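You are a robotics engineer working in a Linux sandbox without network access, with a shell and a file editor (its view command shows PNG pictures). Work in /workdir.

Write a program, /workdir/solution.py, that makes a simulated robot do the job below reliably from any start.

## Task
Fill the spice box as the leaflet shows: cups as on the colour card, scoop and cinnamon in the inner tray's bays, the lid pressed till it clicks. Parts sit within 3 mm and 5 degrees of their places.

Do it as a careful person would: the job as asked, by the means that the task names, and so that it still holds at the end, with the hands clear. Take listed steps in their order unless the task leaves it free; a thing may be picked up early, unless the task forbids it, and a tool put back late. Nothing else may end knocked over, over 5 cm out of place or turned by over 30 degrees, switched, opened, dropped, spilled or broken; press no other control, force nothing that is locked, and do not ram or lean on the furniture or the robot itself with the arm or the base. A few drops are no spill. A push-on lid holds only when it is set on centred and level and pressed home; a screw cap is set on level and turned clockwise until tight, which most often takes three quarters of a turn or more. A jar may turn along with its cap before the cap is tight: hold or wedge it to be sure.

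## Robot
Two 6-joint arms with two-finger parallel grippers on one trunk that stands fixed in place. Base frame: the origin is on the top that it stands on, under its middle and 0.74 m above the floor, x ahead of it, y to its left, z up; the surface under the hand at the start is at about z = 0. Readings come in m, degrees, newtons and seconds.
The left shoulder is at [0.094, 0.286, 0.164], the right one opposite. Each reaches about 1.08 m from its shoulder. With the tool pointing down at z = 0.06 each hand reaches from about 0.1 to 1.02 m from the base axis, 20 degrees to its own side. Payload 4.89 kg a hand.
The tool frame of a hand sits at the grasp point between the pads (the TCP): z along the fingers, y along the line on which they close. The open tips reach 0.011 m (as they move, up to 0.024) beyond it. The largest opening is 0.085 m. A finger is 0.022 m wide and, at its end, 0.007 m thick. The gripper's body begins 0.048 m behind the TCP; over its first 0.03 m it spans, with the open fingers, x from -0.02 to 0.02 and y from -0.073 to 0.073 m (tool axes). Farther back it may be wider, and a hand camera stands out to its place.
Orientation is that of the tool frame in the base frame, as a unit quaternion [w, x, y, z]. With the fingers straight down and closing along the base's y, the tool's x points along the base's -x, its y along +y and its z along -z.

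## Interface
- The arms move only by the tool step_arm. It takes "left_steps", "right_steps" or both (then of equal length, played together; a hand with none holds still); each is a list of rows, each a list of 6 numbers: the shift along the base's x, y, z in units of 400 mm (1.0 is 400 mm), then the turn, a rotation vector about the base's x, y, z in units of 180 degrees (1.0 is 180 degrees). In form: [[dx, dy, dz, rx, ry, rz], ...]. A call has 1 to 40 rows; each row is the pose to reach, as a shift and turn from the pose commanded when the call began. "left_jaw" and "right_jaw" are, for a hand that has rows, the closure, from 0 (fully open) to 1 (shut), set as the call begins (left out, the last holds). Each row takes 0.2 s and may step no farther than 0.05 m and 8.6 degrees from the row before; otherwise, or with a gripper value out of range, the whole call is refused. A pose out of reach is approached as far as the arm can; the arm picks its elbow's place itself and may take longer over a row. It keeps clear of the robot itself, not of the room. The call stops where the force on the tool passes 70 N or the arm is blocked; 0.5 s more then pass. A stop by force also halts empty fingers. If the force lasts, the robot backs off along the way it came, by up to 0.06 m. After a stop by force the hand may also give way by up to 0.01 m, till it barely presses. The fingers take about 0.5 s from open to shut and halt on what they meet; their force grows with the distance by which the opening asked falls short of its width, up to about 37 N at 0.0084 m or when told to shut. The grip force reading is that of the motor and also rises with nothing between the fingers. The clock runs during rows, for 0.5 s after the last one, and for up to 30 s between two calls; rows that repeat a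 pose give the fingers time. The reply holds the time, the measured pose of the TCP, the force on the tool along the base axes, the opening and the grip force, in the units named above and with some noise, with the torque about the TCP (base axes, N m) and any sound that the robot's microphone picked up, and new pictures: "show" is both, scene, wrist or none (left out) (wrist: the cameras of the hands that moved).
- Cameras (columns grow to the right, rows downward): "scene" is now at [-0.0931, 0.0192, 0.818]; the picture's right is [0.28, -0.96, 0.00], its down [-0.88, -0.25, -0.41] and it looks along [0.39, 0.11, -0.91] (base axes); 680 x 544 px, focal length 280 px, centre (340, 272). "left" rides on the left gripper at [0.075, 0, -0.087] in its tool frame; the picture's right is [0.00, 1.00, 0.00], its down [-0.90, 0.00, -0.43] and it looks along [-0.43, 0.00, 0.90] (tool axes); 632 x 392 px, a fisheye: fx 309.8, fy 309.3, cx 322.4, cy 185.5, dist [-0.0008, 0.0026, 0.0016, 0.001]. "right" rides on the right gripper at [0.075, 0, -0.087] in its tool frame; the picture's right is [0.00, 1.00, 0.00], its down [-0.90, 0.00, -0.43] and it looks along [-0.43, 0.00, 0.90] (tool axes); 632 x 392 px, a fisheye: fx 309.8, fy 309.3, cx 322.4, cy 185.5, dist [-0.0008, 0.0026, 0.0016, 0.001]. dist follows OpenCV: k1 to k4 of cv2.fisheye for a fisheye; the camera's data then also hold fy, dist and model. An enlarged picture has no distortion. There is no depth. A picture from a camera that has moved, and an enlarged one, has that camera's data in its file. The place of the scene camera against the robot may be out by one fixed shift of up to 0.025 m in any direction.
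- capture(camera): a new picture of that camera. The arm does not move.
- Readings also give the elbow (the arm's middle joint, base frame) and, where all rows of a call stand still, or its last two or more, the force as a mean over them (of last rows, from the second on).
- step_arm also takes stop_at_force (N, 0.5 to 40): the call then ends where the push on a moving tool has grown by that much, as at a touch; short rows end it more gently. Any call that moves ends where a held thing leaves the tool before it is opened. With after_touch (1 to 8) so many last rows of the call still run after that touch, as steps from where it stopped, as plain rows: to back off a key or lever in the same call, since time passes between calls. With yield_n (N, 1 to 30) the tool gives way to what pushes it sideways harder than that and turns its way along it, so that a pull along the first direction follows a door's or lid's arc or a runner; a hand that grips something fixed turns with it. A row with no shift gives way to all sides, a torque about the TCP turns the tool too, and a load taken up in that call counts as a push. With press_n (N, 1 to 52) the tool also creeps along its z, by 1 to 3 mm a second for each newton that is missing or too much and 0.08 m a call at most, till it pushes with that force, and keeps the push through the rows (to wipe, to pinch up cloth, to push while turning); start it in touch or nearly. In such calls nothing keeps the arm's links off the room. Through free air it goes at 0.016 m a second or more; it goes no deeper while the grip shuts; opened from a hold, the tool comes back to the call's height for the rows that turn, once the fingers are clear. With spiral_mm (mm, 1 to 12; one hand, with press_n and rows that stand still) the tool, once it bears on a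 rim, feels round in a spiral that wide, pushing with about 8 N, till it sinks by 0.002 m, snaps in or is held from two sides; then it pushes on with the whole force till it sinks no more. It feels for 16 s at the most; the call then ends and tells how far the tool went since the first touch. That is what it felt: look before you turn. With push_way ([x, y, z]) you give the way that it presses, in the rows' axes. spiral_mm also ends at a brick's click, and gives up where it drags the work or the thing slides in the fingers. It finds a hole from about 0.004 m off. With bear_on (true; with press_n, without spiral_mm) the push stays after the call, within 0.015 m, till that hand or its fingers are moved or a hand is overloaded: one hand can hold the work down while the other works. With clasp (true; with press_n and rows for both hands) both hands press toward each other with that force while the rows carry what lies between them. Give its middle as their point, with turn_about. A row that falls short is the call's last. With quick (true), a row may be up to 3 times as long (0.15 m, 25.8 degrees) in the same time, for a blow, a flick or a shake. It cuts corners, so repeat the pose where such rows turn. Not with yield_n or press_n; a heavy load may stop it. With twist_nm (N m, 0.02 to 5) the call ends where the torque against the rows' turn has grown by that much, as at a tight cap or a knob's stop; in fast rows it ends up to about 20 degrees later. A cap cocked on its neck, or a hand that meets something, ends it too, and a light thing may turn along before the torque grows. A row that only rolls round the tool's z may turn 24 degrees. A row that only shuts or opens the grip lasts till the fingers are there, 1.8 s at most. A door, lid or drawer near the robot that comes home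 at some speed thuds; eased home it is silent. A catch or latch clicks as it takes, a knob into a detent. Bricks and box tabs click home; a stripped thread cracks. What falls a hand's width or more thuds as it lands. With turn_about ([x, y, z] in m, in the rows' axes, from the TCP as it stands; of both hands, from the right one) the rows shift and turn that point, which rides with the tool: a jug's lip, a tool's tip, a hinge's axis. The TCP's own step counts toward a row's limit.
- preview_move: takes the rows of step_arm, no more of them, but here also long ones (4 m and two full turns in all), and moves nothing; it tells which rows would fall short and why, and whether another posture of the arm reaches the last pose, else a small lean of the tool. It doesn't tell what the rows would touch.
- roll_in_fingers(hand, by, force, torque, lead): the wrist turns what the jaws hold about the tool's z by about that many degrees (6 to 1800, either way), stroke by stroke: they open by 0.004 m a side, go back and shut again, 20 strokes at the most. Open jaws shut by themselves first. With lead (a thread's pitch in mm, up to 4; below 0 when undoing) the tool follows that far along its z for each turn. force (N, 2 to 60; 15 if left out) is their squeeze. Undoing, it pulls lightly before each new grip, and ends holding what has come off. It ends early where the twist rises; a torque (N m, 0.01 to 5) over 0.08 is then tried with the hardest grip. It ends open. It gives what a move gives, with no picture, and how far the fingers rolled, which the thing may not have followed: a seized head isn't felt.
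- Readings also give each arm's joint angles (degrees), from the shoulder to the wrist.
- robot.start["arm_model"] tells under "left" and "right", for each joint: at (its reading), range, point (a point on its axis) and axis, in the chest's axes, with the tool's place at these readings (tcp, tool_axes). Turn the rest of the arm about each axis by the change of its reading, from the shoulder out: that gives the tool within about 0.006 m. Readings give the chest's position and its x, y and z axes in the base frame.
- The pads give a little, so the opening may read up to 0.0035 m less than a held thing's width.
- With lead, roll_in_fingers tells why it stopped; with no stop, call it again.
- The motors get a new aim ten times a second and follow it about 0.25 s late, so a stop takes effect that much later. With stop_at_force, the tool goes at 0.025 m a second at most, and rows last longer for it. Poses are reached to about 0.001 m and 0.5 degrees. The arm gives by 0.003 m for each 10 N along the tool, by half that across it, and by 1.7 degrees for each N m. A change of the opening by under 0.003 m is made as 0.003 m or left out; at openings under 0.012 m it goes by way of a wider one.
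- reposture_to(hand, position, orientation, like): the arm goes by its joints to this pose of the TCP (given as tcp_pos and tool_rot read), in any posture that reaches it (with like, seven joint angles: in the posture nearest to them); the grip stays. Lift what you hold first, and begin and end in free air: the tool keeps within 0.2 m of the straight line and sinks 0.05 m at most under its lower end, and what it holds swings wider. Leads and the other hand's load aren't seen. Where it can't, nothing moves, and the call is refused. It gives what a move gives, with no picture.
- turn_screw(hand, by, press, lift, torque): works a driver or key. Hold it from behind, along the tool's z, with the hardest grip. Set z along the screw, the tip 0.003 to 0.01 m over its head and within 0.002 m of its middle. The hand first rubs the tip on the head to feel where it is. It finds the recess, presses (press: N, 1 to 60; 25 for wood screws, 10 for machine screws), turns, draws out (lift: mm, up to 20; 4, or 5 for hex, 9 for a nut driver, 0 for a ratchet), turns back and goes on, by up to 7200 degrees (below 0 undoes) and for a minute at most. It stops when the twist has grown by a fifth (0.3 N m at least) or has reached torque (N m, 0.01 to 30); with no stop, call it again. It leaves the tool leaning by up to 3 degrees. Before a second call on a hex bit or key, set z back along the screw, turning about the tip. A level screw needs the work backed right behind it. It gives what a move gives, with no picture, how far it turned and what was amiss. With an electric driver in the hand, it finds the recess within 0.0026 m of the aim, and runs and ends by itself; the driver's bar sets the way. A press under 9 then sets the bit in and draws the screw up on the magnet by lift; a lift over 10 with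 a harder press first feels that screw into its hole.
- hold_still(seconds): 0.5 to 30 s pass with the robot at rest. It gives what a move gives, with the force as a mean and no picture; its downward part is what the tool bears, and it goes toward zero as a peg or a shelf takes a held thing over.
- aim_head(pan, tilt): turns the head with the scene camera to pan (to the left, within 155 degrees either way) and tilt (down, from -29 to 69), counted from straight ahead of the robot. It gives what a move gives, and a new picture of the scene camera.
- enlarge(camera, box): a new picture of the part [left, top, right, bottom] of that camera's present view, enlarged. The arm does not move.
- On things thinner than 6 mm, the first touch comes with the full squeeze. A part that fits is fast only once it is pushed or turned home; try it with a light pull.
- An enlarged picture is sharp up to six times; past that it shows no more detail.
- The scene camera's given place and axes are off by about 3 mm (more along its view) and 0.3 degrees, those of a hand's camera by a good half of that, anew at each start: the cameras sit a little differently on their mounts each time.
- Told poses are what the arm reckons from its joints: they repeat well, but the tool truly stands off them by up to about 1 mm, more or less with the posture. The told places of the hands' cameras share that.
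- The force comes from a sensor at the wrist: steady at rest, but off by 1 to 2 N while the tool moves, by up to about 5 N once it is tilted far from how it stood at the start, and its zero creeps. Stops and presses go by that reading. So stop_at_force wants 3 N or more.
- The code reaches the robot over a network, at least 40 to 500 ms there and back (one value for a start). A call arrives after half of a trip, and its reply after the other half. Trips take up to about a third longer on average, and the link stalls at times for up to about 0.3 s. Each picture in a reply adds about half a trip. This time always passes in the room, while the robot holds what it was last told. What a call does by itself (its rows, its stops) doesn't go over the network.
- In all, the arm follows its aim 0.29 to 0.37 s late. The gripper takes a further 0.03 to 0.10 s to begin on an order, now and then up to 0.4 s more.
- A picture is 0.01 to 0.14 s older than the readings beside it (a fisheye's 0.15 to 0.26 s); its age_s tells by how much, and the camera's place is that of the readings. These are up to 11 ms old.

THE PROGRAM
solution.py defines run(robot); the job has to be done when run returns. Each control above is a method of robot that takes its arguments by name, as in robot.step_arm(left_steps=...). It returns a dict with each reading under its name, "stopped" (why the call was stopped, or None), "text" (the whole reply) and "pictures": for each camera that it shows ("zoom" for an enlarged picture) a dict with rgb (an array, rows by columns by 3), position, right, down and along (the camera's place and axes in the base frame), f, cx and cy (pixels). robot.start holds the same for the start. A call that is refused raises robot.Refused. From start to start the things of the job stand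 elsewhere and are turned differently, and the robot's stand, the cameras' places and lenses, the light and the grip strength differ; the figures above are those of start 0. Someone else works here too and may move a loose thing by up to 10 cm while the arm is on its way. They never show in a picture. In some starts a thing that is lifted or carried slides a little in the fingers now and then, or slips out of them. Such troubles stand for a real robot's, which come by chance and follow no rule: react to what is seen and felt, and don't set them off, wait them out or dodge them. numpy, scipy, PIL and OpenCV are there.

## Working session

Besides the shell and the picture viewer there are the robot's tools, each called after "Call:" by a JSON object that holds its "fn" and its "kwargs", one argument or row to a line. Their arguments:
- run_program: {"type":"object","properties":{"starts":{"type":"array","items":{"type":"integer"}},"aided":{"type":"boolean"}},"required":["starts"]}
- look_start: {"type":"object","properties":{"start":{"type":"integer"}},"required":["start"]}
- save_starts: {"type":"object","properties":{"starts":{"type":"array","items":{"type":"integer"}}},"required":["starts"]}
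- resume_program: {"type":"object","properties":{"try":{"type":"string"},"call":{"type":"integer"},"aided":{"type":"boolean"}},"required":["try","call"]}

Start 0 reads:
time: 0.0
left_tcp_pos: [0.5145, 0.3973, 0.3302]
left_tool_rot: [0.0, 0.0, 1.0, 0.0]
left_force: [0.0, 0.0, 0.0]
left_wrist_torque: [0.0, 0.0, 0.0]
left_gripper_width: 0.0851
left_gripper_force: 0.0
left_joint angles: [-14.3, -7.7, 0.0, 99.6, 91.9, 90.0, -14.3]
left_elbow: [0.0058, 0.399, 0.5851]
right_tcp_pos: [0.5525, -0.0999, 0.3122]
right_tool_rot: [0.001, 0.0, 1.0, 0.0]
right_force: [0.0, 0.0, 0.0]
right_wrist_torque: [0.0, 0.0, 0.0]
right_gripper_width: 0.0851
right_gripper_force: 0.1
right_joint angles: [19.8, 10.9, 0.0, 83.1, 94.1, 90.0, 19.9]
right_elbow: [0.1331, -0.3861, 0.581]
chest position: [-0.0, -0.0001, 0.1641]
chest axes: [[1.0, 0.0, 0.0], [0.0, 1.0, 0.0], [0.0, 0.0, 1.0]]
head pan, tilt: [16.1, 66.0]
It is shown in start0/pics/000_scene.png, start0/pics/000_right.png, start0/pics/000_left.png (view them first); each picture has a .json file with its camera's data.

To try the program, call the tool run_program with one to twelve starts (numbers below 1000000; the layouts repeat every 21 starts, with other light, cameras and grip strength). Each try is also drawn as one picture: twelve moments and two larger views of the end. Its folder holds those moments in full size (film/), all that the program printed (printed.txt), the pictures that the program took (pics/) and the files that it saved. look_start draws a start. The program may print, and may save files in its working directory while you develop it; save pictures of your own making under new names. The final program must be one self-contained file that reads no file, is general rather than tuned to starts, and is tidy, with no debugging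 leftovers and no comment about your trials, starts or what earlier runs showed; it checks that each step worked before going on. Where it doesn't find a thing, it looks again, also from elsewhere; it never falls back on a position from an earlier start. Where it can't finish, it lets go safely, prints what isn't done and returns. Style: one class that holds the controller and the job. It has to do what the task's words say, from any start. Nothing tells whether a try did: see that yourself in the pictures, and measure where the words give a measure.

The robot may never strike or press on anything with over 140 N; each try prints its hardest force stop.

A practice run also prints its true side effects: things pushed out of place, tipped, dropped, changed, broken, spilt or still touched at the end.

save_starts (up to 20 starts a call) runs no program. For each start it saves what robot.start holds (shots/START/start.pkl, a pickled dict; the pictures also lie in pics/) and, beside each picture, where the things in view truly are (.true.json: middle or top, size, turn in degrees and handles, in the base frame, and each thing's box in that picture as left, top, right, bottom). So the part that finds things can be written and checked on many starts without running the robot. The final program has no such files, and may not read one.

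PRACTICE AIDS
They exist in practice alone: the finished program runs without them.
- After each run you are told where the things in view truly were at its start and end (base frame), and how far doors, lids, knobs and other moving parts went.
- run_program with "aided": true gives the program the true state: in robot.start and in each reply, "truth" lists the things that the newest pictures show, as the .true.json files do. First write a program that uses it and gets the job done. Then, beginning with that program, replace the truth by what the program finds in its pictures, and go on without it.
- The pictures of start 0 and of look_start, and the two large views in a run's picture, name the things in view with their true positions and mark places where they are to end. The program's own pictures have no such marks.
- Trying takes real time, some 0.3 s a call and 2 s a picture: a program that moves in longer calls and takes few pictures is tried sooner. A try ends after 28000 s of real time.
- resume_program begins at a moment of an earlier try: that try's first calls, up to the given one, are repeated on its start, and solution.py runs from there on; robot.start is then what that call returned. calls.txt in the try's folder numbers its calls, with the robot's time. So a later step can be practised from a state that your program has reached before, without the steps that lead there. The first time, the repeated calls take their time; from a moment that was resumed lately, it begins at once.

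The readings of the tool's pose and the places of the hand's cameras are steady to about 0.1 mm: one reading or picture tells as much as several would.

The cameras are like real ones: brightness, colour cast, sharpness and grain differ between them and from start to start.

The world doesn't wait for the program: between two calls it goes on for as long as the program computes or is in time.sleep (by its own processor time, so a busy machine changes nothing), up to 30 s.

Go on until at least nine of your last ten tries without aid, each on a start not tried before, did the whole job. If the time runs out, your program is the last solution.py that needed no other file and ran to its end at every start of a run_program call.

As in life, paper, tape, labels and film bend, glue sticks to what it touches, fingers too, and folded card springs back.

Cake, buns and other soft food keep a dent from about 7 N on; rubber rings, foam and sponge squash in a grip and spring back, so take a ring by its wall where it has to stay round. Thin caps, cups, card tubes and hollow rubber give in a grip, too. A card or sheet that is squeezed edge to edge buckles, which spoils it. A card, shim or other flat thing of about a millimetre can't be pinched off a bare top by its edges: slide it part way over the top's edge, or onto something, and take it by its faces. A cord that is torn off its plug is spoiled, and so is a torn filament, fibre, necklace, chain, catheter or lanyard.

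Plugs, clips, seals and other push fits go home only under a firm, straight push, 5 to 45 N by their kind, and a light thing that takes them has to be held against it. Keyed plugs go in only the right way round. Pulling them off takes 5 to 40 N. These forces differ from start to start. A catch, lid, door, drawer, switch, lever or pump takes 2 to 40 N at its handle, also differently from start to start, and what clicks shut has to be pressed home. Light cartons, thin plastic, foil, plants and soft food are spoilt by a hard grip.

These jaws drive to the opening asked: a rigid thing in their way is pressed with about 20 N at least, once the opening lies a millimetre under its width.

```bash
cd /workdir; ls -laR . | head -50; cat start0/pics/*.json; nproc; free -g; python3 -c "import cv2, scipy, numpy; print(cv2.__version__, scipy.__version__, numpy.__version__)"
```

```text
.:
total 16
drwxr-xr-x  4 agent agent 4096 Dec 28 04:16 .
drwxr-xr-x 22 root  root  4096 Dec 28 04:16 ..
drwxr-xr-x  2 agent agent 4096 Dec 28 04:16 pics
drwxr-xr-x  3 agent agent 4096 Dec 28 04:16 start0

./pics:
total 8
drwxr-xr-x 2 agent agent 4096 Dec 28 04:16 .
drwxr-xr-x 4 agent agent 4096 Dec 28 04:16 ..

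./start0:
total 12
drwxr-xr-x 3 agent agent 4096 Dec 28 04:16 .
drwxr-xr-x 4 agent agent 4096 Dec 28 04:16 ..
drwxr-xr-x 2 agent agent 4096 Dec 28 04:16 pics

./start0/pics:
total 1360
drwxr-xr-x 2 agent agent   4096 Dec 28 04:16 .
drwxr-xr-x 3 agent agent   4096 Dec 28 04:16 ..
-rw-r--r-- 1 agent agent    271 Jan  1  1970 000_left.json
-rw-r--r-- 1 agent agent 360035 Jan  1  1970 000_left.png
-rw-r--r-- 1 agent agent    272 Jan  1  1970 000_right.json
-rw-r--r-- 1 agent agent 392496 Jan  1  1970 000_right.png
-rw-r--r-- 1 agent agent    197 Jan  1  1970 000_scene.json
-rw-r--r-- 1 agent agent 616520 Jan  1  1970 000_scene.png
{"position": [0.4383, 0.3971, 0.4174], "right": [0.0008, 1.0, 0.0001], "down": [0.9022, -0.0007, 0.4315], "along": [0.4315, -0.0002, -0.9022], "f": 309.8, "cx": 322.4, "cy": 185.5, "fy": 309.3, "dist": [-0.0008, 0.0026, 0.0016, 0.001], "model": "fisheye", "age_s": 0.226}{"position": [0.4765, -0.1003, 0.3991], "right": [0.0014, 1.0, 0.0004], "down": [0.9016, -0.0014, 0.4325], "along": [0.4325, -0.0002, -0.9016], "f": 309.8, "cx": 322.4, "cy": 185.5, "fy": 309.3, "dist": [-0.0008, 0.0026, 0.0016, 0.001], "model": "fisheye", "age_s": 0.189}{"position": [-0.0931, 0.0192, 0.818], "right": [0.2771, -0.9608, 0.0], "down": [-0.8781, -0.2532, -0.406], "along": [0.3901, 0.1125, -0.9139], "f": 279.9, "cx": 340.0, "cy": 272.0, "age_s": 0.104}2
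               total        used        free      shared  buff/cache   available
Mem:               3           0           3           0           0           3
Swap:              0           0           0
4.12.0 1.16.1 2.3.5
```

View /workdir/start0/pics/000_scene.png

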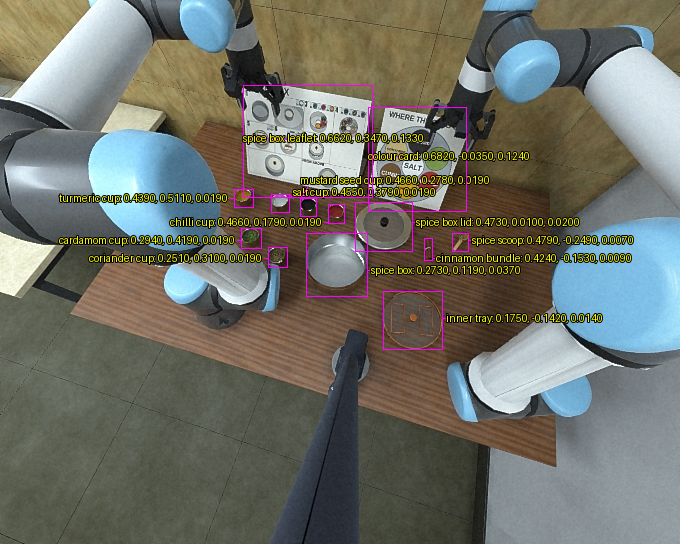

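View /workdir/start0/pics/000_right.png

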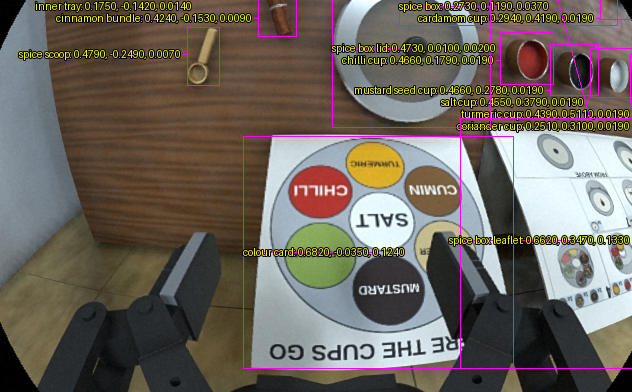

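View /workdir/start0/pics/000_left.png

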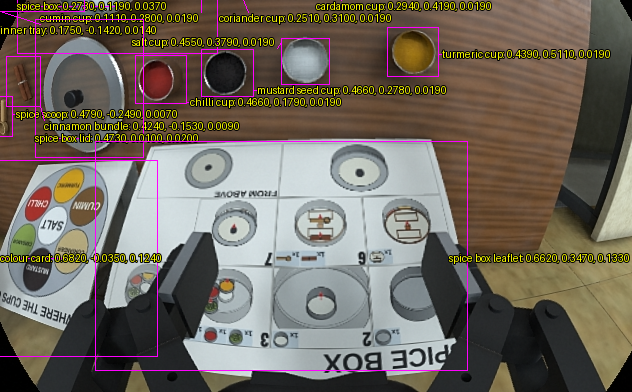

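Call:
{"fn": "save_starts", "kwargs": {
  "starts": [0,1,2,3,4,5,6,7,8,9,10,11,12,13,14,15,16,17,18,19]
}}

```text
shots/0: start.pkl, pics/000_scene.true.json, pics/000_right.true.json, pics/000_left.true.json
shots/1: start.pkl, pics/000_scene.true.json, pics/000_right.true.json, pics/000_left.true.json
shots/2: start.pkl, pics/000_scene.true.json, pics/000_right.true.json, pics/000_left.true.json
shots/3: start.pkl, pics/000_scene.true.json, pics/000_right.true.json, pics/000_left.true.json
shots/4: start.pkl, pics/000_scene.true.json, pics/000_right.true.json, pics/000_left.true.json
shots/5: start.pkl, pics/000_scene.true.json, pics/000_right.true.json, pics/000_left.true.json
shots/6: start.pkl, pics/000_scene.true.json, pics/000_right.true.json, pics/000_left.true.json
shots/7: start.pkl, pics/000_scene.true.json, pics/000_right.true.json, pics/000_left.true.json
shots/8: start.pkl, pics/000_scene.true.json, pics/000_right.true.json, pics/000_left.true.json
shots/9: start.pkl, pics/000_scene.true.json, pics/000_right.true.json, pics/000_left.true.json
shots/10: start.pkl, pics/000_scene.true.json, pics/000_right.true.json, pics/000_left.true.json
shots/11: start.pkl, pics/000_scene.true.json, pics/000_right.true.json, pics/000_left.true.json
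shots/12: start.pkl, pics/000_scene.true.json, pics/000_right.true.json, pics/000_left.true.json
shots/13: start.pkl, pics/000_scene.true.json, pics/000_right.true.json, pics/000_left.true.json
shots/14: start.pkl, pics/000_scene.true.json, pics/000_right.true.json, pics/000_left.true.json
shots/15: start.pkl, pics/000_scene.true.json, pics/000_right.true.json, pics/000_left.true.json
shots/16: start.pkl, pics/000_scene.true.json, pics/000_right.true.json, pics/000_left.true.json
shots/17: start.pkl, pics/000_scene.true.json, pics/000_right.true.json, pics/000_left.true.json
shots/18: start.pkl, pics/000_scene.true.json, pics/000_right.true.json, pics/000_left.true.json
shots/19: start.pkl, pics/000_scene.true.json, pics/000_right.true.json, pics/000_left.true.json
```

Call:
{"fn": "look_start", "kwargs": {
  "start": 1
}}

```text
time: 0.0
left_tcp_pos: [0.2644, 0.2846, 0.2583]
left_tool_rot: [0.0, 0.0, 1.0, 0.0]
left_force: [0.0, 0.0, 0.0]
left_wrist_torque: [0.0, 0.0, 0.0]
left_gripper_width: 0.0853
left_gripper_force: 0.0
left_joint angles: [0.3, -42.4, 0.0, 129.1, 86.7, 90.0, 0.3]
left_elbow: [-0.226, 0.415, 0.478]
right_tcp_pos: [0.3887, 0.0031, 0.3597]
right_tool_rot: [0.001, 0.0, 1.0, 0.001]
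right_force: [0.0, 0.0, 0.0]
right_wrist_torque: [0.0, 0.0, 0.0]
right_gripper_width: 0.0853
right_gripper_force: 0.0
right_joint angles: [37.7, 3.6, 0.0, 84.5, 88.1, 90.0, 37.7]
right_elbow: [0.077, -0.3979, 0.5879]
chest position: [0.0001, 0.0001, 0.164]
chest axes: [[1.0, -0.0002, 0.0], [0.0002, 1.0, 0.0], [0.0, 0.0, 1.0]]
head pan, tilt: [19.6, 65.1]
pictures: runs/002_start1/pics/000_scene.png, runs/002_start1/pics/000_right.png, runs/002_start1/pics/000_left.png
```

```bash
cd /workdir; ls shots/0 shots/0/pics; cat shots/0/pics/000_scene.true.json; echo; python3 -c "
import pickle
d=pickle.load(open('shots/0/start.pkl','rb'))
for k,v in d.items():
    if k=='pictures':
        for c,p in v.items(): print(c,{a:(b if a!='rgb' else b.shape) for a,b in p.items()})
    else: print(k,':',v)
"
```

```text
shots/0:
pics
start.pkl

shots/0/pics:
000_left.json
000_left.png
000_left.true.json
000_right.json
000_right.png
000_right.true.json
000_scene.json
000_scene.png
000_scene.true.json
{"time_s": 0.0, "things": [{"name": "spice box", "centre": [0.273, 0.119, 0.037], "size": [0.186, 0.186, 0.074], "yaw": -95.0, "tilt": 0, "foot_top_z": [0.0, 0.074], "box": [306, 233, 367, 296]}, {"name": "salt cup", "centre": [0.455, 0.379, 0.019], "size": [0.056, 0.056, 0.038], "yaw": 13.0, "tilt": 0, "foot_top_z": [0.0, 0.038], "box": [271, 194, 289, 212]}, {"name": "turmeric cup", "centre": [0.439, 0.511, 0.019], "size": [0.056, 0.056, 0.038], "yaw": 155.0, "tilt": 0, "foot_top_z": [0.0, 0.038], "box": [234, 189, 253, 207]}, {"name": "chilli cup", "centre": [0.466, 0.179, 0.019], "size": [0.056, 0.056, 0.038], "yaw": -10.0, "tilt": 0, "foot_top_z": [0.0, 0.038], "box": [328, 204, 344, 223]}, {"name": "cardamom cup", "centre": [0.294, 0.419, 0.019], "size": [0.056, 0.056, 0.038], "yaw":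 -36.0, "tilt": 0, "foot_top_z": [0.0, 0.038], "box": [241, 228, 261, 248]}, {"name": "mustard seed cup", "centre": [0.466, 0.278, 0.019], "size": [0.056, 0.056, 0.038], "yaw": 59.0, "tilt": 0, "foot_top_z": [0.0, 0.038], "box": [300, 198, 316, 216]}, {"name": "coriander cup", "centre": [0.251, 0.31, 0.019], "size": [0.056, 0.056, 0.038], "yaw": -68.0, "tilt": 0, "foot_top_z": [0.0, 0.038], "box": [268, 247, 287, 267]}, {"name": "cumin cup", "centre": [0.111, 0.28, 0.019], "size": [0.056, 0.056, 0.038], "yaw": 176.0, "tilt": 0, "foot_top_z": [0.0, 0.038]}, {"name": "inner tray", "centre": [0.175, -0.142, 0.014], "size": [0.174, 0.174, 0.027], "yaw": 11.0, "tilt": 0, "foot_top_z": [0.0, 0.027], "box": [383, 291, 442, 349]}, {"name": "spice scoop", "centre": [0.479, -0.249, 0.007], "size": [0.074, 0.027, 0.014], "yaw": 157.0, "tilt": 0, "foot_top_z": [0.0, 0.014], "box": [452, 233, 468, 251]}, {"name": "cinnamon bundle", "centre": [0.424, -0.153, 0.009], "size": [0.072, 0.02, 0.019], "yaw": -165.0, "tilt": 0, "foot_top_z": [0.0, 0.019], "box": [424, 238, 432, 260]}, {"name": "spice box lid", "centre": [0.473, 0.01, 0.02], "size": [0.194, 0.194, 0.04], "yaw": -90.0, "tilt": 0, "foot_top_z": [0.0, 0.04], "box": [355, 202, 412, 251]}, {"name": "colour card", "centre": [0.682, -0.035, 0.124], "size": [0.26, 0.183, 0.248], "yaw": -90.0, "tilt": 0, "foot_top_z": [0.0, 0.248], "box": [368, 107, 466, 211]}, {"name": "spice box leaflet", "centre": [0.662, 0.347, 0.133], "size": [0.42, 0.193, 0.265], "yaw": -89.0, "tilt": 0, "foot_top_z": [0.0, 0.265], "box": [243, 85, 372, 197]}]}
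stopped : None
text : time: 0.0
left_tcp_pos: [0.5145, 0.3973, 0.3302]
left_tool_rot: [0.0, 0.0, 1.0, 0.0]
left_force: [0.0, 0.0, 0.0]
left_wrist_torque: [0.0, 0.0, 0.0]
left_gripper_width: 0.0851
left_gripper_force: 0.0
left_joint angles: [-14.3, -7.7, 0.0, 99.6, 91.9, 90.0, -14.3]
left_elbow: [0.0058, 0.399, 0.5851]
right_tcp_pos: [0.5525, -0.0999, 0.3122]
right_tool_rot: [0.001, 0.0, 1.0, 0.0]
right_force: [0.0, 0.0, 0.0]
right_wrist_torque: [0.0, 0.0, 0.0]
right_gripper_width: 0.0851
right_gripper_force: 0.1
right_joint angles: [19.8, 10.9, 0.0, 83.1, 94.1, 90.0, 19.9]
right_elbow: [0.1331, -0.3861, 0.581]
chest position: [-0.0, -0.0001, 0.1641]
chest axes: [[1.0, 0.0, 0.0], [0.0, 1.0, 0.0], [0.0, 0.0, 1.0]]
head pan, tilt: [16.1, 66.0]
time : 0.0
left_tcp_pos : [0.5145, 0.3973, 0.3302]
left_tool_rot : [0.0, 0.0, 1.0, 0.0]
left_force : [0.0, 0.0, 0.0]
left_wrist_torque : [0.0, 0.0, 0.0]
left_gripper_width : 0.0851
left_gripper_force : 0.0
left_joint angles : [-14.3, -7.7, 0.0, 99.6, 91.9, 90.0, -14.3]
left_elbow : [0.0058, 0.399, 0.5851]
right_tcp_pos : [0.5525, -0.0999, 0.3122]
right_tool_rot : [0.001, 0.0, 1.0, 0.0]
right_force : [0.0, 0.0, 0.0]
right_wrist_torque : [0.0, 0.0, 0.0]
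right_gripper_width : 0.0851
right_gripper_force : 0.1
right_joint angles : [19.8, 10.9, 0.0, 83.1, 94.1, 90.0, 19.9]
right_elbow : [0.1331, -0.3861, 0.581]
chest position : [-0.0, -0.0001, 0.1641]
chest axes : [[1.0, 0.0, 0.0], [0.0, 1.0, 0.0], [0.0, 0.0, 1.0]]
head pan, tilt : [16.1, 66.0]
scene {'position': array([-0.0931,  0.0192,  0.818 ]), 'right': array([ 0.2771, -0.9608,  0.    ]), 'down': array([-0.8781, -0.2532, -0.406 ]), 'along': array([ 0.3901,  0.1125, -0.9139]), 'f': 279.9, 'cx': 340.0, 'cy': 272.0, 'age_s': 0.104, 'rgb': (544, 680, 3)}
right {'position': array([ 0.4765, -0.1003,  0.3991]), 'right': array([1.4e-03, 1.0e+00, 4.0e-04]), 'down': array([ 0.9016, -0.0014,  0.4325]), 'along': array([ 4.325e-01, -2.000e-04, -9.016e-01]), 'f': 309.8, 'cx': 322.4, 'cy': 185.5, 'fy': 309.3, 'dist': array([-0.0008,  0.0026,  0.0016,  0.001 ]), 'model': 'fisheye', 'age_s': 0.189, 'rgb': (392, 632, 3)}
left {'position': array([0.4383, 0.3971, 0.4174]), 'right': array([8.e-04, 1.e+00, 1.e-04]), 'down': array([ 9.022e-01, -7.000e-04,  4.315e-01]), 'along': array([ 4.315e-01, -2.000e-04, -9.022e-01]), 'f': 309.8, 'cx': 322.4, 'cy': 185.5, 'fy': 309.3, 'dist': array([-0.0008,  0.0026,  0.0016,  0.001 ]), 'model': 'fisheye', 'age_s': 0.226, 'rgb': (392, 632, 3)}
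arm_model : {'left': {'at': [-14.25, -7.72, 0.0, 99.61, 91.91, 90.0, -14.25], 'range': [[-170.0, 170.0], [-95.0, 112.0], [0.0, 0.0], [2.0, 164.0], [-66.0, 273.0], [-170.0, 170.0], [-175.0, 175.0]], 'point': [[0.06, 0.42, 0.0], [0.094, 0.2862, 0.0], [0.094, 0.2862, 0.0], [0.0064, 0.3992, 0.4212], [0.3861, 0.4956, 0.4083], [0.4174, 0.3725, 0.4083], [0.5143, 0.3972, 0.3083]], 'axis': [[0.0, 0.0, -1.0], [-0.2462, 0.9692, 0.0], [0.0, 0.0, 0.0], [-0.2462, 0.9692, 0.0], [0.2462, -0.9692, 0.0], [0.9692, 0.2462, 0.0003], [-0.0003, -0.0001, 1.0]], 'slides': [False, False, False, False, False, False, False], 'tcp': [0.5144, 0.3972, 0.1663], 'tool_axes': [[-1.0, 0.0, -0.0003], [0.0, 1.0, 0.0001], [0.0003, 0.0001, -1.0]]}, 'right': {'at': [19.84, 10.9, 0.0, 83.1, 94.07, 90.01, 19.85], 'range': [[-170.0, 170.0], [-95.0, 112.0], [0.0, 0.0], [2.0, 164.0], [-66.0, 273.0], [-170.0, 170.0], [-175.0, 175.0]], 'point': [[0.06, -0.42, 0.0], [0.0132, -0.2902, 0.0], [0.0132, -0.2902, 0.0], [0.1332, -0.3862, 0.4174], [0.501, -0.2535, 0.3901], [0.4579, -0.134, 0.3901], [0.5521, -0.1001, 0.2902]], 'axis': [[0.0, 0.0, 1.0], [-0.3393, 0.9407, 0.0], [0.0, 0.0, 0.0], [-0.3393, 0.9407, 0.0], [0.3393, -0.9407, 0.0], [-0.9407, -0.3393, -0.0013], [0.0013, 0.0002, -1.0]], 'slides': [False, False, False, False, False, False, False], 'tcp': [0.5523, -0.1, 0.1482], 'tool_axes': [[-1.0, 0.0003, -0.0013], [0.0003, 1.0, 0.0002], [0.0013, 0.0002, -1.0]]}}
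```

View /workdir/runs/002_start1/pics/000_scene.png

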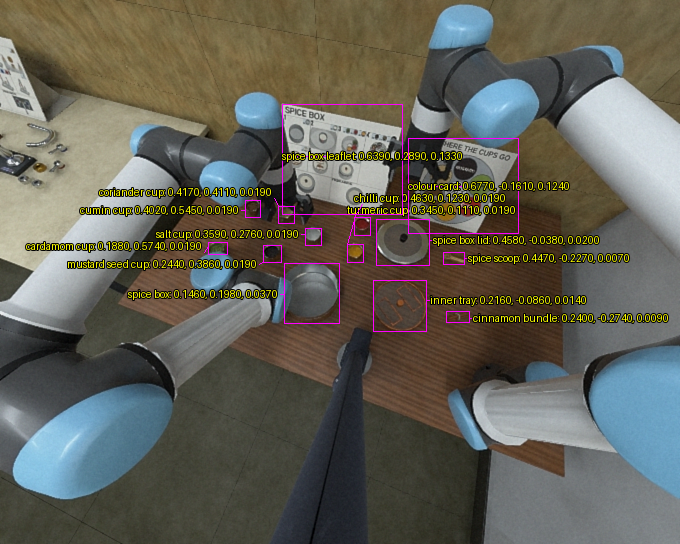

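```bash
cd /workdir; cat > /tmp/lay.py <<'E'
import json,pickle,numpy as np,cv2
ims=[]
for s in range(20):
    th={}
    for c in ['scene','left','right']:
        for t in json.load(open(f'shots/{s}/pics/000_{c}.true.json'))['things']: th[t['name']]=t
    d=pickle.load(open(f'shots/{s}/start.pkl','rb'))
    print(s,d['left_tcp_pos'],d['right_tcp_pos'],d['head pan, tilt'],d['pictures']['scene']['position'],d['pictures']['scene']['f'],d['chest position'], d['pictures']['left']['f'],d['pictures']['left']['rgb'].shape)
    for n,t in th.items():
        if s<3 or n in('spice box','inner tray','colour card','spice box leaflet','spice box lid'): print('    ',n,t['centre'],t['size'],t['yaw'],t['tilt'])
    im=np.full((400,560,3),255,np.uint8)
    P=lambda x,y:(int(280-y*400),int(370-x*400))
    for n,t in th.items():
        c=t['centre'];sz=t['size']
        if 'cup' in n or n in('spice box','inner tray','spice box lid'):
            cv2.circle(im,P(c[0],c[1]),int(sz[0]*200),(0,0,0),1)
        else:
            a=np.radians(t['yaw']);u=np.array([np.cos(a),np.sin(a)]);v=np.array([-u[1],u[0]])
            pts=[P(*(np.array(c[:2])+i*u*sz[0]/2+j*v*sz[1]/2)) for i,j in[(1,1),(1,-1),(-1,-1),(-1,1)]]
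            cv2.polylines(im,[np.array(pts)],True,(0,0,0))
        cv2.putText(im,n.replace('spice ','')[:7],tuple(np.array(P(c[0],c[1]))+(-20,0)),0,0.35,(0,0,255))
    for y in(.42,-.42): cv2.circle(im,P(.06,y),32,(255,0,0),2)
    cv2.putText(im,str(s),(5,20),0,.7,(0,0,0))
    ims.append(im)
cv2.imwrite('/tmp/lay1.png',np.vstack([np.hstack(ims[i*3:i*3+3]) for i in range(3)]))
ims.append(ims[0]*0)
cv2.imwrite('/tmp/lay2.png',np.vstack([np.hstack(ims[i*3:i*3+3]) for i in range(3,7)]))
E
python3 /tmp/lay.py
```

```text
0 [0.5145, 0.3973, 0.3302] [0.5525, -0.0999, 0.3122] [16.1, 66.0] [-0.0931  0.0192  0.818 ] 279.9 [-0.0, -0.0001, 0.1641] 309.8 (392, 632, 3)
     spice box [0.273, 0.119, 0.037] [0.186, 0.186, 0.074] -95.0 0
     salt cup [0.455, 0.379, 0.019] [0.056, 0.056, 0.038] 13.0 0
     turmeric cup [0.439, 0.511, 0.019] [0.056, 0.056, 0.038] 155.0 0
     chilli cup [0.466, 0.179, 0.019] [0.056, 0.056, 0.038] -10.0 0
     cardamom cup [0.294, 0.419, 0.019] [0.056, 0.056, 0.038] -36.0 0
     mustard seed cup [0.466, 0.278, 0.019] [0.056, 0.056, 0.038] 59.0 0
     coriander cup [0.251, 0.31, 0.019] [0.056, 0.056, 0.038] -68.0 0
     cumin cup [0.111, 0.28, 0.019] [0.056, 0.056, 0.038] 176.0 0
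     inner tray [0.175, -0.142, 0.014] [0.174, 0.174, 0.027] 11.0 0
     spice scoop [0.479, -0.249, 0.007] [0.074, 0.027, 0.014] 157.0 0
     cinnamon bundle [0.424, -0.153, 0.009] [0.072, 0.02, 0.019] -165.0 0
     spice box lid [0.473, 0.01, 0.02] [0.194, 0.194, 0.04] -90.0 0
     colour card [0.682, -0.035, 0.124] [0.26, 0.183, 0.248] -90.0 0
     spice box leaflet [0.662, 0.347, 0.133] [0.42, 0.193, 0.265] -89.0 0
1 [0.2644, 0.2846, 0.2583] [0.3887, 0.0031, 0.3597] [19.6, 65.1] [-0.0929  0.0238  0.8193] 257.7 [0.0001, 0.0001, 0.164] 309.8 (392, 632, 3)
     spice box [0.146, 0.198, 0.037] [0.186, 0.186, 0.074] -31.0 0
     salt cup [0.359, 0.276, 0.019] [0.056, 0.056, 0.038] 93.0 0
     turmeric cup [0.345, 0.111, 0.019] [0.056, 0.056, 0.038] 1.0 0
     chilli cup [0.463, 0.123, 0.019] [0.056, 0.056, 0.038] -93.0 0
     cardamom cup [0.188, 0.574, 0.019] [0.056, 0.056, 0.038] -144.0 0
     mustard seed cup [0.244, 0.386, 0.019] [0.056, 0.056, 0.038] -146.0 0
     coriander cup [0.417, 0.411, 0.019] [0.056, 0.056, 0.038] 98.0 0
     cumin cup [0.402, 0.545, 0.019] [0.056, 0.056, 0.038] 5.0 0
     inner tray [0.216, -0.086, 0.014] [0.174, 0.174, 0.027] 53.0 0
     spice scoop [0.447, -0.227, 0.007] [0.074, 0.027, 0.014] -93.0 0
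     cinnamon bundle [0.24, -0.274, 0.009] [0.072, 0.02, 0.019] -57.0 0
     spice box lid [0.458, -0.038, 0.02] [0.194, 0.194, 0.04] -90.0 0
     spice box leaflet [0.639, 0.289, 0.133] [0.42, 0.193, 0.265] -88.0 0
     colour card [0.677, -0.161, 0.124] [0.26, 0.183, 0.248] -90.0 0
2 [0.3297, 0.7336, 0.2524] [0.5595, -0.0444, 0.3024] [10.5, 65.0] [-0.0898  0.013   0.8194] 285.1 [-0.0001, 0.0, 0.164] 309.8 (392, 632, 3)
     spice box [0.206, 0.13, 0.037] [0.186, 0.186, 0.074] 168.0 0
     salt cup [0.39, 0.125, 0.019] [0.056, 0.056, 0.038] -56.0 0
     turmeric cup [0.292, 0.566, 0.019] [0.056, 0.056, 0.038] -151.0 0
     chilli cup [0.439, 0.248, 0.019] [0.056, 0.056, 0.038] 149.0 0
     cardamom cup [0.388, 0.457, 0.019] [0.056, 0.056, 0.038] 83.0 0
     mustard seed cup [0.31, 0.362, 0.019] [0.056, 0.056, 0.038] 167.0 0
     coriander cup [0.21, 0.349, 0.019] [0.056, 0.056, 0.038] -106.0 0
     cumin cup [0.216, 0.464, 0.019] [0.056, 0.056, 0.038] 110.0 0
     inner tray [0.176, -0.117, 0.014] [0.174, 0.174, 0.027] 85.0 0
     spice scoop [0.238, -0.351, 0.007] [0.074, 0.027, 0.014] -44.0 0
     cinnamon bundle [0.398, -0.24, 0.009] [0.072, 0.02, 0.019] -16.0 0
     spice box lid [0.456, -0.043, 0.02] [0.194, 0.194, 0.04] -92.0 0
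     colour card [0.682, -0.085, 0.124] [0.26, 0.183, 0.248] -90.0 0
     spice box leaflet [0.64, 0.294, 0.133] [0.42, 0.193, 0.265] -87.0 0
3 [0.3573, 0.4807, 0.2962] [0.4728, 0.0432, 0.274] [9.6, 65.2] [-0.0901  0.0118  0.8191] 282.9 [0.0, -0.0, 0.164] 309.8 (392, 632, 3)
     spice box [0.286, 0.109, 0.037] [0.186, 0.186, 0.074] -88.0 0
     inner tray [0.167, -0.106, 0.014] [0.174, 0.174, 0.027] -85.0 0
     spice box lid [0.455, -0.119, 0.02] [0.194, 0.194, 0.04] -91.0 0
     colour card [0.682, -0.085, 0.124] [0.26, 0.183, 0.248] -90.0 0
     spice box leaflet [0.649, 0.342, 0.133] [0.42, 0.193, 0.265] -92.0 0
4 [0.4386, 0.5081, 0.3477] [0.4747, -0.0059, 0.2897] [15.7, 65.7] [-0.0925  0.019   0.8185] 326.3 [0.0, 0.0001, 0.164] 309.8 (392, 632, 3)
     spice box [0.298, 0.1, 0.037] [0.186, 0.186, 0.074] -90.0 0
     inner tray [0.206, -0.146, 0.014] [0.174, 0.174, 0.027] 175.0 0
     spice box lid [0.447, -0.089, 0.02] [0.194, 0.194, 0.04] -94.0 0
     colour card [0.682, -0.085, 0.124] [0.26, 0.183, 0.248] -90.0 0
     spice box leaflet [0.644, 0.299, 0.133] [0.42, 0.193, 0.265] -85.0 0
5 [0.5274, 0.3329, 0.3392] [0.545, -0.1325, 0.3165] [4.5, 65.0] [-0.089   0.0056  0.8193] 279.4 [0.0, 0.0001, 0.1638] 309.8 (392, 632, 3)
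     spice box [0.298, 0.05, 0.037] [0.186, 0.186, 0.074] -90.0 0
     inner tray [0.275, -0.192, 0.014] [0.174, 0.174, 0.027] -89.0 0
     spice box lid [0.473, -0.09, 0.02] [0.194, 0.194, 0.04] -90.0 0
     spice box leaflet [0.611, 0.341, 0.133] [0.42, 0.193, 0.265] -84.0 0
     colour card [0.678, -0.037, 0.124] [0.26, 0.183, 0.248] -90.0 0
6 [0.5538, 0.3541, 0.2791] [0.5295, -0.1848, 0.3248] [-2.3, 63.1] [-0.0857 -0.0031  0.8218] 344.9 [-0.0, 0.0001, 0.164] 309.8 (392, 632, 3)
     spice box [0.273, -0.001, 0.037] [0.186, 0.186, 0.074] -93.0 0
     inner tray [0.206, -0.224, 0.014] [0.174, 0.174, 0.027] 89.0 0
     spice box lid [0.473, -0.14, 0.02] [0.194, 0.194, 0.04] -90.0 0
     spice box leaflet [0.655, 0.204, 0.133] [0.42, 0.193, 0.265] -88.0 0
     colour card [0.682, -0.185, 0.124] [0.26, 0.183, 0.248] -90.0 0
7 [0.3391, 0.5146, 0.2812] [0.4747, 0.0035, 0.2879] [8.8, 63.0] [-0.0865  0.0115  0.8218] 291.2 [0.0001, -0.0, 0.1641] 309.8 (392, 632, 3)
     spice box [0.222, 0.11, 0.037] [0.186, 0.186, 0.074] 174.0 0
     inner tray [0.459, -0.257, 0.014] [0.174, 0.174, 0.027] -101.0 0
     spice box lid [0.453, -0.016, 0.02] [0.194, 0.194, 0.04] -99.0 0
     colour card [0.682, -0.035, 0.124] [0.26, 0.183, 0.248] -90.0 0
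     spice box leaflet [0.662, 0.356, 0.133] [0.42, 0.193, 0.265] -90.0 0
8 [0.5644, 0.4652, 0.291] [0.5483, -0.1179, 0.3245] [-2.7, 64.0] [-0.0872 -0.0035  0.8206] 271.4 [-0.0, -0.0001, 0.1642] 309.8 (392, 632, 3)
     spice box [0.204, 0.045, 0.037] [0.186, 0.186, 0.074] 84.0 0
     inner tray [0.201, -0.209, 0.014] [0.174, 0.174, 0.027] -13.0 0
     spice box lid [0.446, -0.113, 0.02] [0.194, 0.194, 0.04] -91.0 0
     colour card [0.682, -0.085, 0.124] [0.26, 0.183, 0.248] -90.0 0
     spice box leaflet [0.64, 0.291, 0.133] [0.42, 0.193, 0.265] -86.0 0
9 [0.6316, 0.4941, 0.3273] [0.6336, -0.1657, 0.2868] [-0.8, 68.6] [-0.0947 -0.001   0.8151] 288.6 [0.0001, 0.0001, 0.164] 309.8 (392, 632, 3)
     spice box [0.226, 0.012, 0.037] [0.186, 0.186, 0.074] -102.0 0
     inner tray [0.072, -0.239, 0.014] [0.174, 0.174, 0.027] -149.0 0
     spice box lid [0.423, -0.14, 0.02] [0.194, 0.194, 0.04] -90.0 0
     colour card [0.632, -0.185, 0.124] [0.26, 0.183, 0.248] -90.0 0
     spice box leaflet [0.607, 0.244, 0.133] [0.42, 0.193, 0.265] -89.0 0
10 [0.5919, 0.3577, 0.2564] [0.5391, -0.1551, 0.2677] [-5.0, 65.1] [-0.0892 -0.0062  0.8192] 285.1 [-0.0002, -0.0, 0.1638] 309.8 (392, 632, 3)
     spice box [0.19, 0.021, 0.037] [0.186, 0.186, 0.074] 76.0 0
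     inner tray [0.219, -0.214, 0.014] [0.174, 0.174, 0.027] 92.0 0
     spice box lid [0.457, -0.145, 0.02] [0.194, 0.194, 0.04] -92.0 0
     spice box leaflet [0.653, 0.227, 0.133] [0.42, 0.193, 0.265] -92.0 0
     colour card [0.682, -0.185, 0.124] [0.26, 0.183, 0.248] -90.0 0
11 [0.5571, 0.5239, 0.2786] [0.4733, 0.0359, 0.2834] [3.9, 65.0] [-0.0889  0.0049  0.8193] 312.6 [-0.0003, -0.0002, 0.164] 309.8 (392, 632, 3)
     spice box [0.298, 0.1, 0.037] [0.186, 0.186, 0.074] -90.0 0
     inner tray [0.222, -0.14, 0.014] [0.174, 0.174, 0.027] -79.0 0
     spice box lid [0.473, -0.04, 0.02] [0.194, 0.194, 0.04] -90.0 0
     spice box leaflet [0.661, 0.362, 0.133] [0.42, 0.193, 0.265] -86.0 0
     colour card [0.682, -0.085, 0.124] [0.26, 0.183, 0.248] -90.0 0
12 [0.5093, 0.4441, 0.3393] [0.5573, -0.0664, 0.2552] [13.5, 65.1] [-0.0909  0.0167  0.8192] 352.5 [-0.0001, -0.0, 0.164] 309.8 (392, 632, 3)
     spice box [0.292, 0.077, 0.037] [0.186, 0.186, 0.074] -88.0 0
     inner tray [0.161, -0.127, 0.014] [0.174, 0.174, 0.027] -2.0 0
     spice box lid [0.473, -0.04, 0.02] [0.194, 0.194, 0.04] -90.0 0
     colour card [0.682, -0.085, 0.124] [0.26, 0.183, 0.248] -90.0 0
     spice box leaflet [0.662, 0.311, 0.133] [0.42, 0.193, 0.265] -88.0 0
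13 [0.5953, 0.5057, 0.2623] [0.5612, -0.017, 0.3068] [13.5, 65.1] [-0.0908  0.0167  0.8193] 317.4 [-0.0001, 0.0001, 0.1641] 309.8 (392, 632, 3)
     spice box [0.292, 0.069, 0.037] [0.186, 0.186, 0.074] -94.0 0
     inner tray [0.174, -0.155, 0.014] [0.174, 0.174, 0.027] -99.0 0
     spice box lid [0.473, -0.04, 0.02] [0.194, 0.194, 0.04] -90.0 0
     spice box leaflet [0.649, 0.333, 0.133] [0.42, 0.193, 0.265] -89.0 0
     colour card [0.682, -0.085, 0.124] [0.26, 0.183, 0.248] -90.0 0
14 [0.6261, 0.4029, 0.3133] [0.5566, -0.0691, 0.2543] [13.3, 65.0] [-0.0907  0.0164  0.8193] 298.1 [0.0002, 0.0, 0.1641] 309.8 (392, 632, 3)
     spice box [0.298, 0.1, 0.037] [0.186, 0.186, 0.074] -90.0 0
     inner tray [0.211, -0.133, 0.014] [0.174, 0.174, 0.027] 58.0 0
     spice box lid [0.467, -0.085, 0.02] [0.194, 0.194, 0.04] -86.0 0
     colour card [0.682, -0.085, 0.124] [0.26, 0.183, 0.248] -90.0 0
     spice box leaflet [0.647, 0.355, 0.133] [0.42, 0.193, 0.265] -97.0 0
15 [0.3598, 0.4916, 0.2973] [0.3837, 0.0614, 0.3076] [15.0, 68.6] [-0.0969  0.0169  0.8151] 306.0 [0.0, -0.0001, 0.1639] 309.8 (392, 632, 3)
     spice box [0.237, 0.152, 0.037] [0.186, 0.186, 0.074] -91.0 0
     inner tray [0.192, -0.095, 0.014] [0.174, 0.174, 0.027] 173.0 0
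     spice box lid [0.423, 0.01, 0.02] [0.194, 0.194, 0.04] -90.0 0
     spice box leaflet [0.6, 0.388, 0.133] [0.42, 0.193, 0.265] -96.0 0
     colour card [0.632, -0.035, 0.124] [0.26, 0.183, 0.248] -90.0 0
16 [0.5948, 0.4802, 0.2549] [0.556, -0.0757, 0.2906] [-3.6, 60.7] [-0.082  -0.0048  0.825 ] 326.7 [-0.0001, -0.0001, 0.164] 309.8 (392, 632, 3)
     spice box [0.28, 0.027, 0.037] [0.186, 0.186, 0.074] -101.0 0
     inner tray [0.242, -0.212, 0.014] [0.174, 0.174, 0.027] -20.0 0
     spice box lid [0.473, -0.14, 0.02] [0.194, 0.194, 0.04] -90.0 0
     colour card [0.682, -0.185, 0.124] [0.26, 0.183, 0.248] -90.0 0
     spice box leaflet [0.646, 0.207, 0.133] [0.42, 0.193, 0.265] -96.0 0
17 [0.5224, 0.5061, 0.2589] [0.3874, 0.0303, 0.3322] [6.5, 65.4] [-0.0899  0.008   0.8188] 345.1 [0.0, 0.0001, 0.164] 309.8 (392, 632, 3)
     spice box [0.217, 0.132, 0.037] [0.186, 0.186, 0.074] 3.0 0
     inner tray [0.229, -0.124, 0.014] [0.174, 0.174, 0.027] -97.0 0
     spice box lid [0.473, -0.04, 0.02] [0.194, 0.194, 0.04] -90.0 0
     spice box leaflet [0.651, 0.332, 0.133] [0.42, 0.193, 0.265] -88.0 0
     colour card [0.682, -0.085, 0.124] [0.26, 0.183, 0.248] -90.0 0
18 [0.603, 0.4227, 0.2994] [0.6534, -0.282, 0.2725] [1.1, 65.5] [-0.0896  0.0014  0.8187] 346.6 [-0.0001, 0.0001, 0.164] 309.8 (392, 632, 3)
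     spice box [0.293, -0.004, 0.037] [0.186, 0.186, 0.074] -88.0 0
     inner tray [0.399, -0.45, 0.014] [0.174, 0.174, 0.027] 84.0 0
     spice box lid [0.473, -0.14, 0.02] [0.194, 0.194, 0.04] -90.0 0
     colour card [0.682, -0.185, 0.124] [0.26, 0.183, 0.248] -90.0 0
     spice box leaflet [0.658, 0.201, 0.133] [0.42, 0.193, 0.265] -89.0 0
19 [0.5106, 0.2314, 0.3542] [0.5389, -0.1572, 0.3269] [-2.3, 66.3] [-0.091  -0.0028  0.8177] 305.7 [-0.0001, 0.0001, 0.1638] 309.8 (392, 632, 3)
     spice box [0.221, 0.023, 0.037] [0.186, 0.186, 0.074] -166.0 0
     inner tray [0.151, -0.237, 0.014] [0.174, 0.174, 0.027] -112.0 0
     spice box lid [0.469, -0.203, 0.02] [0.194, 0.194, 0.04] -90.0 0
     colour card [0.682, -0.185, 0.124] [0.26, 0.183, 0.248] -90.0 0
     spice box leaflet [0.634, 0.227, 0.133] [0.42, 0.193, 0.265] -92.0 0
```

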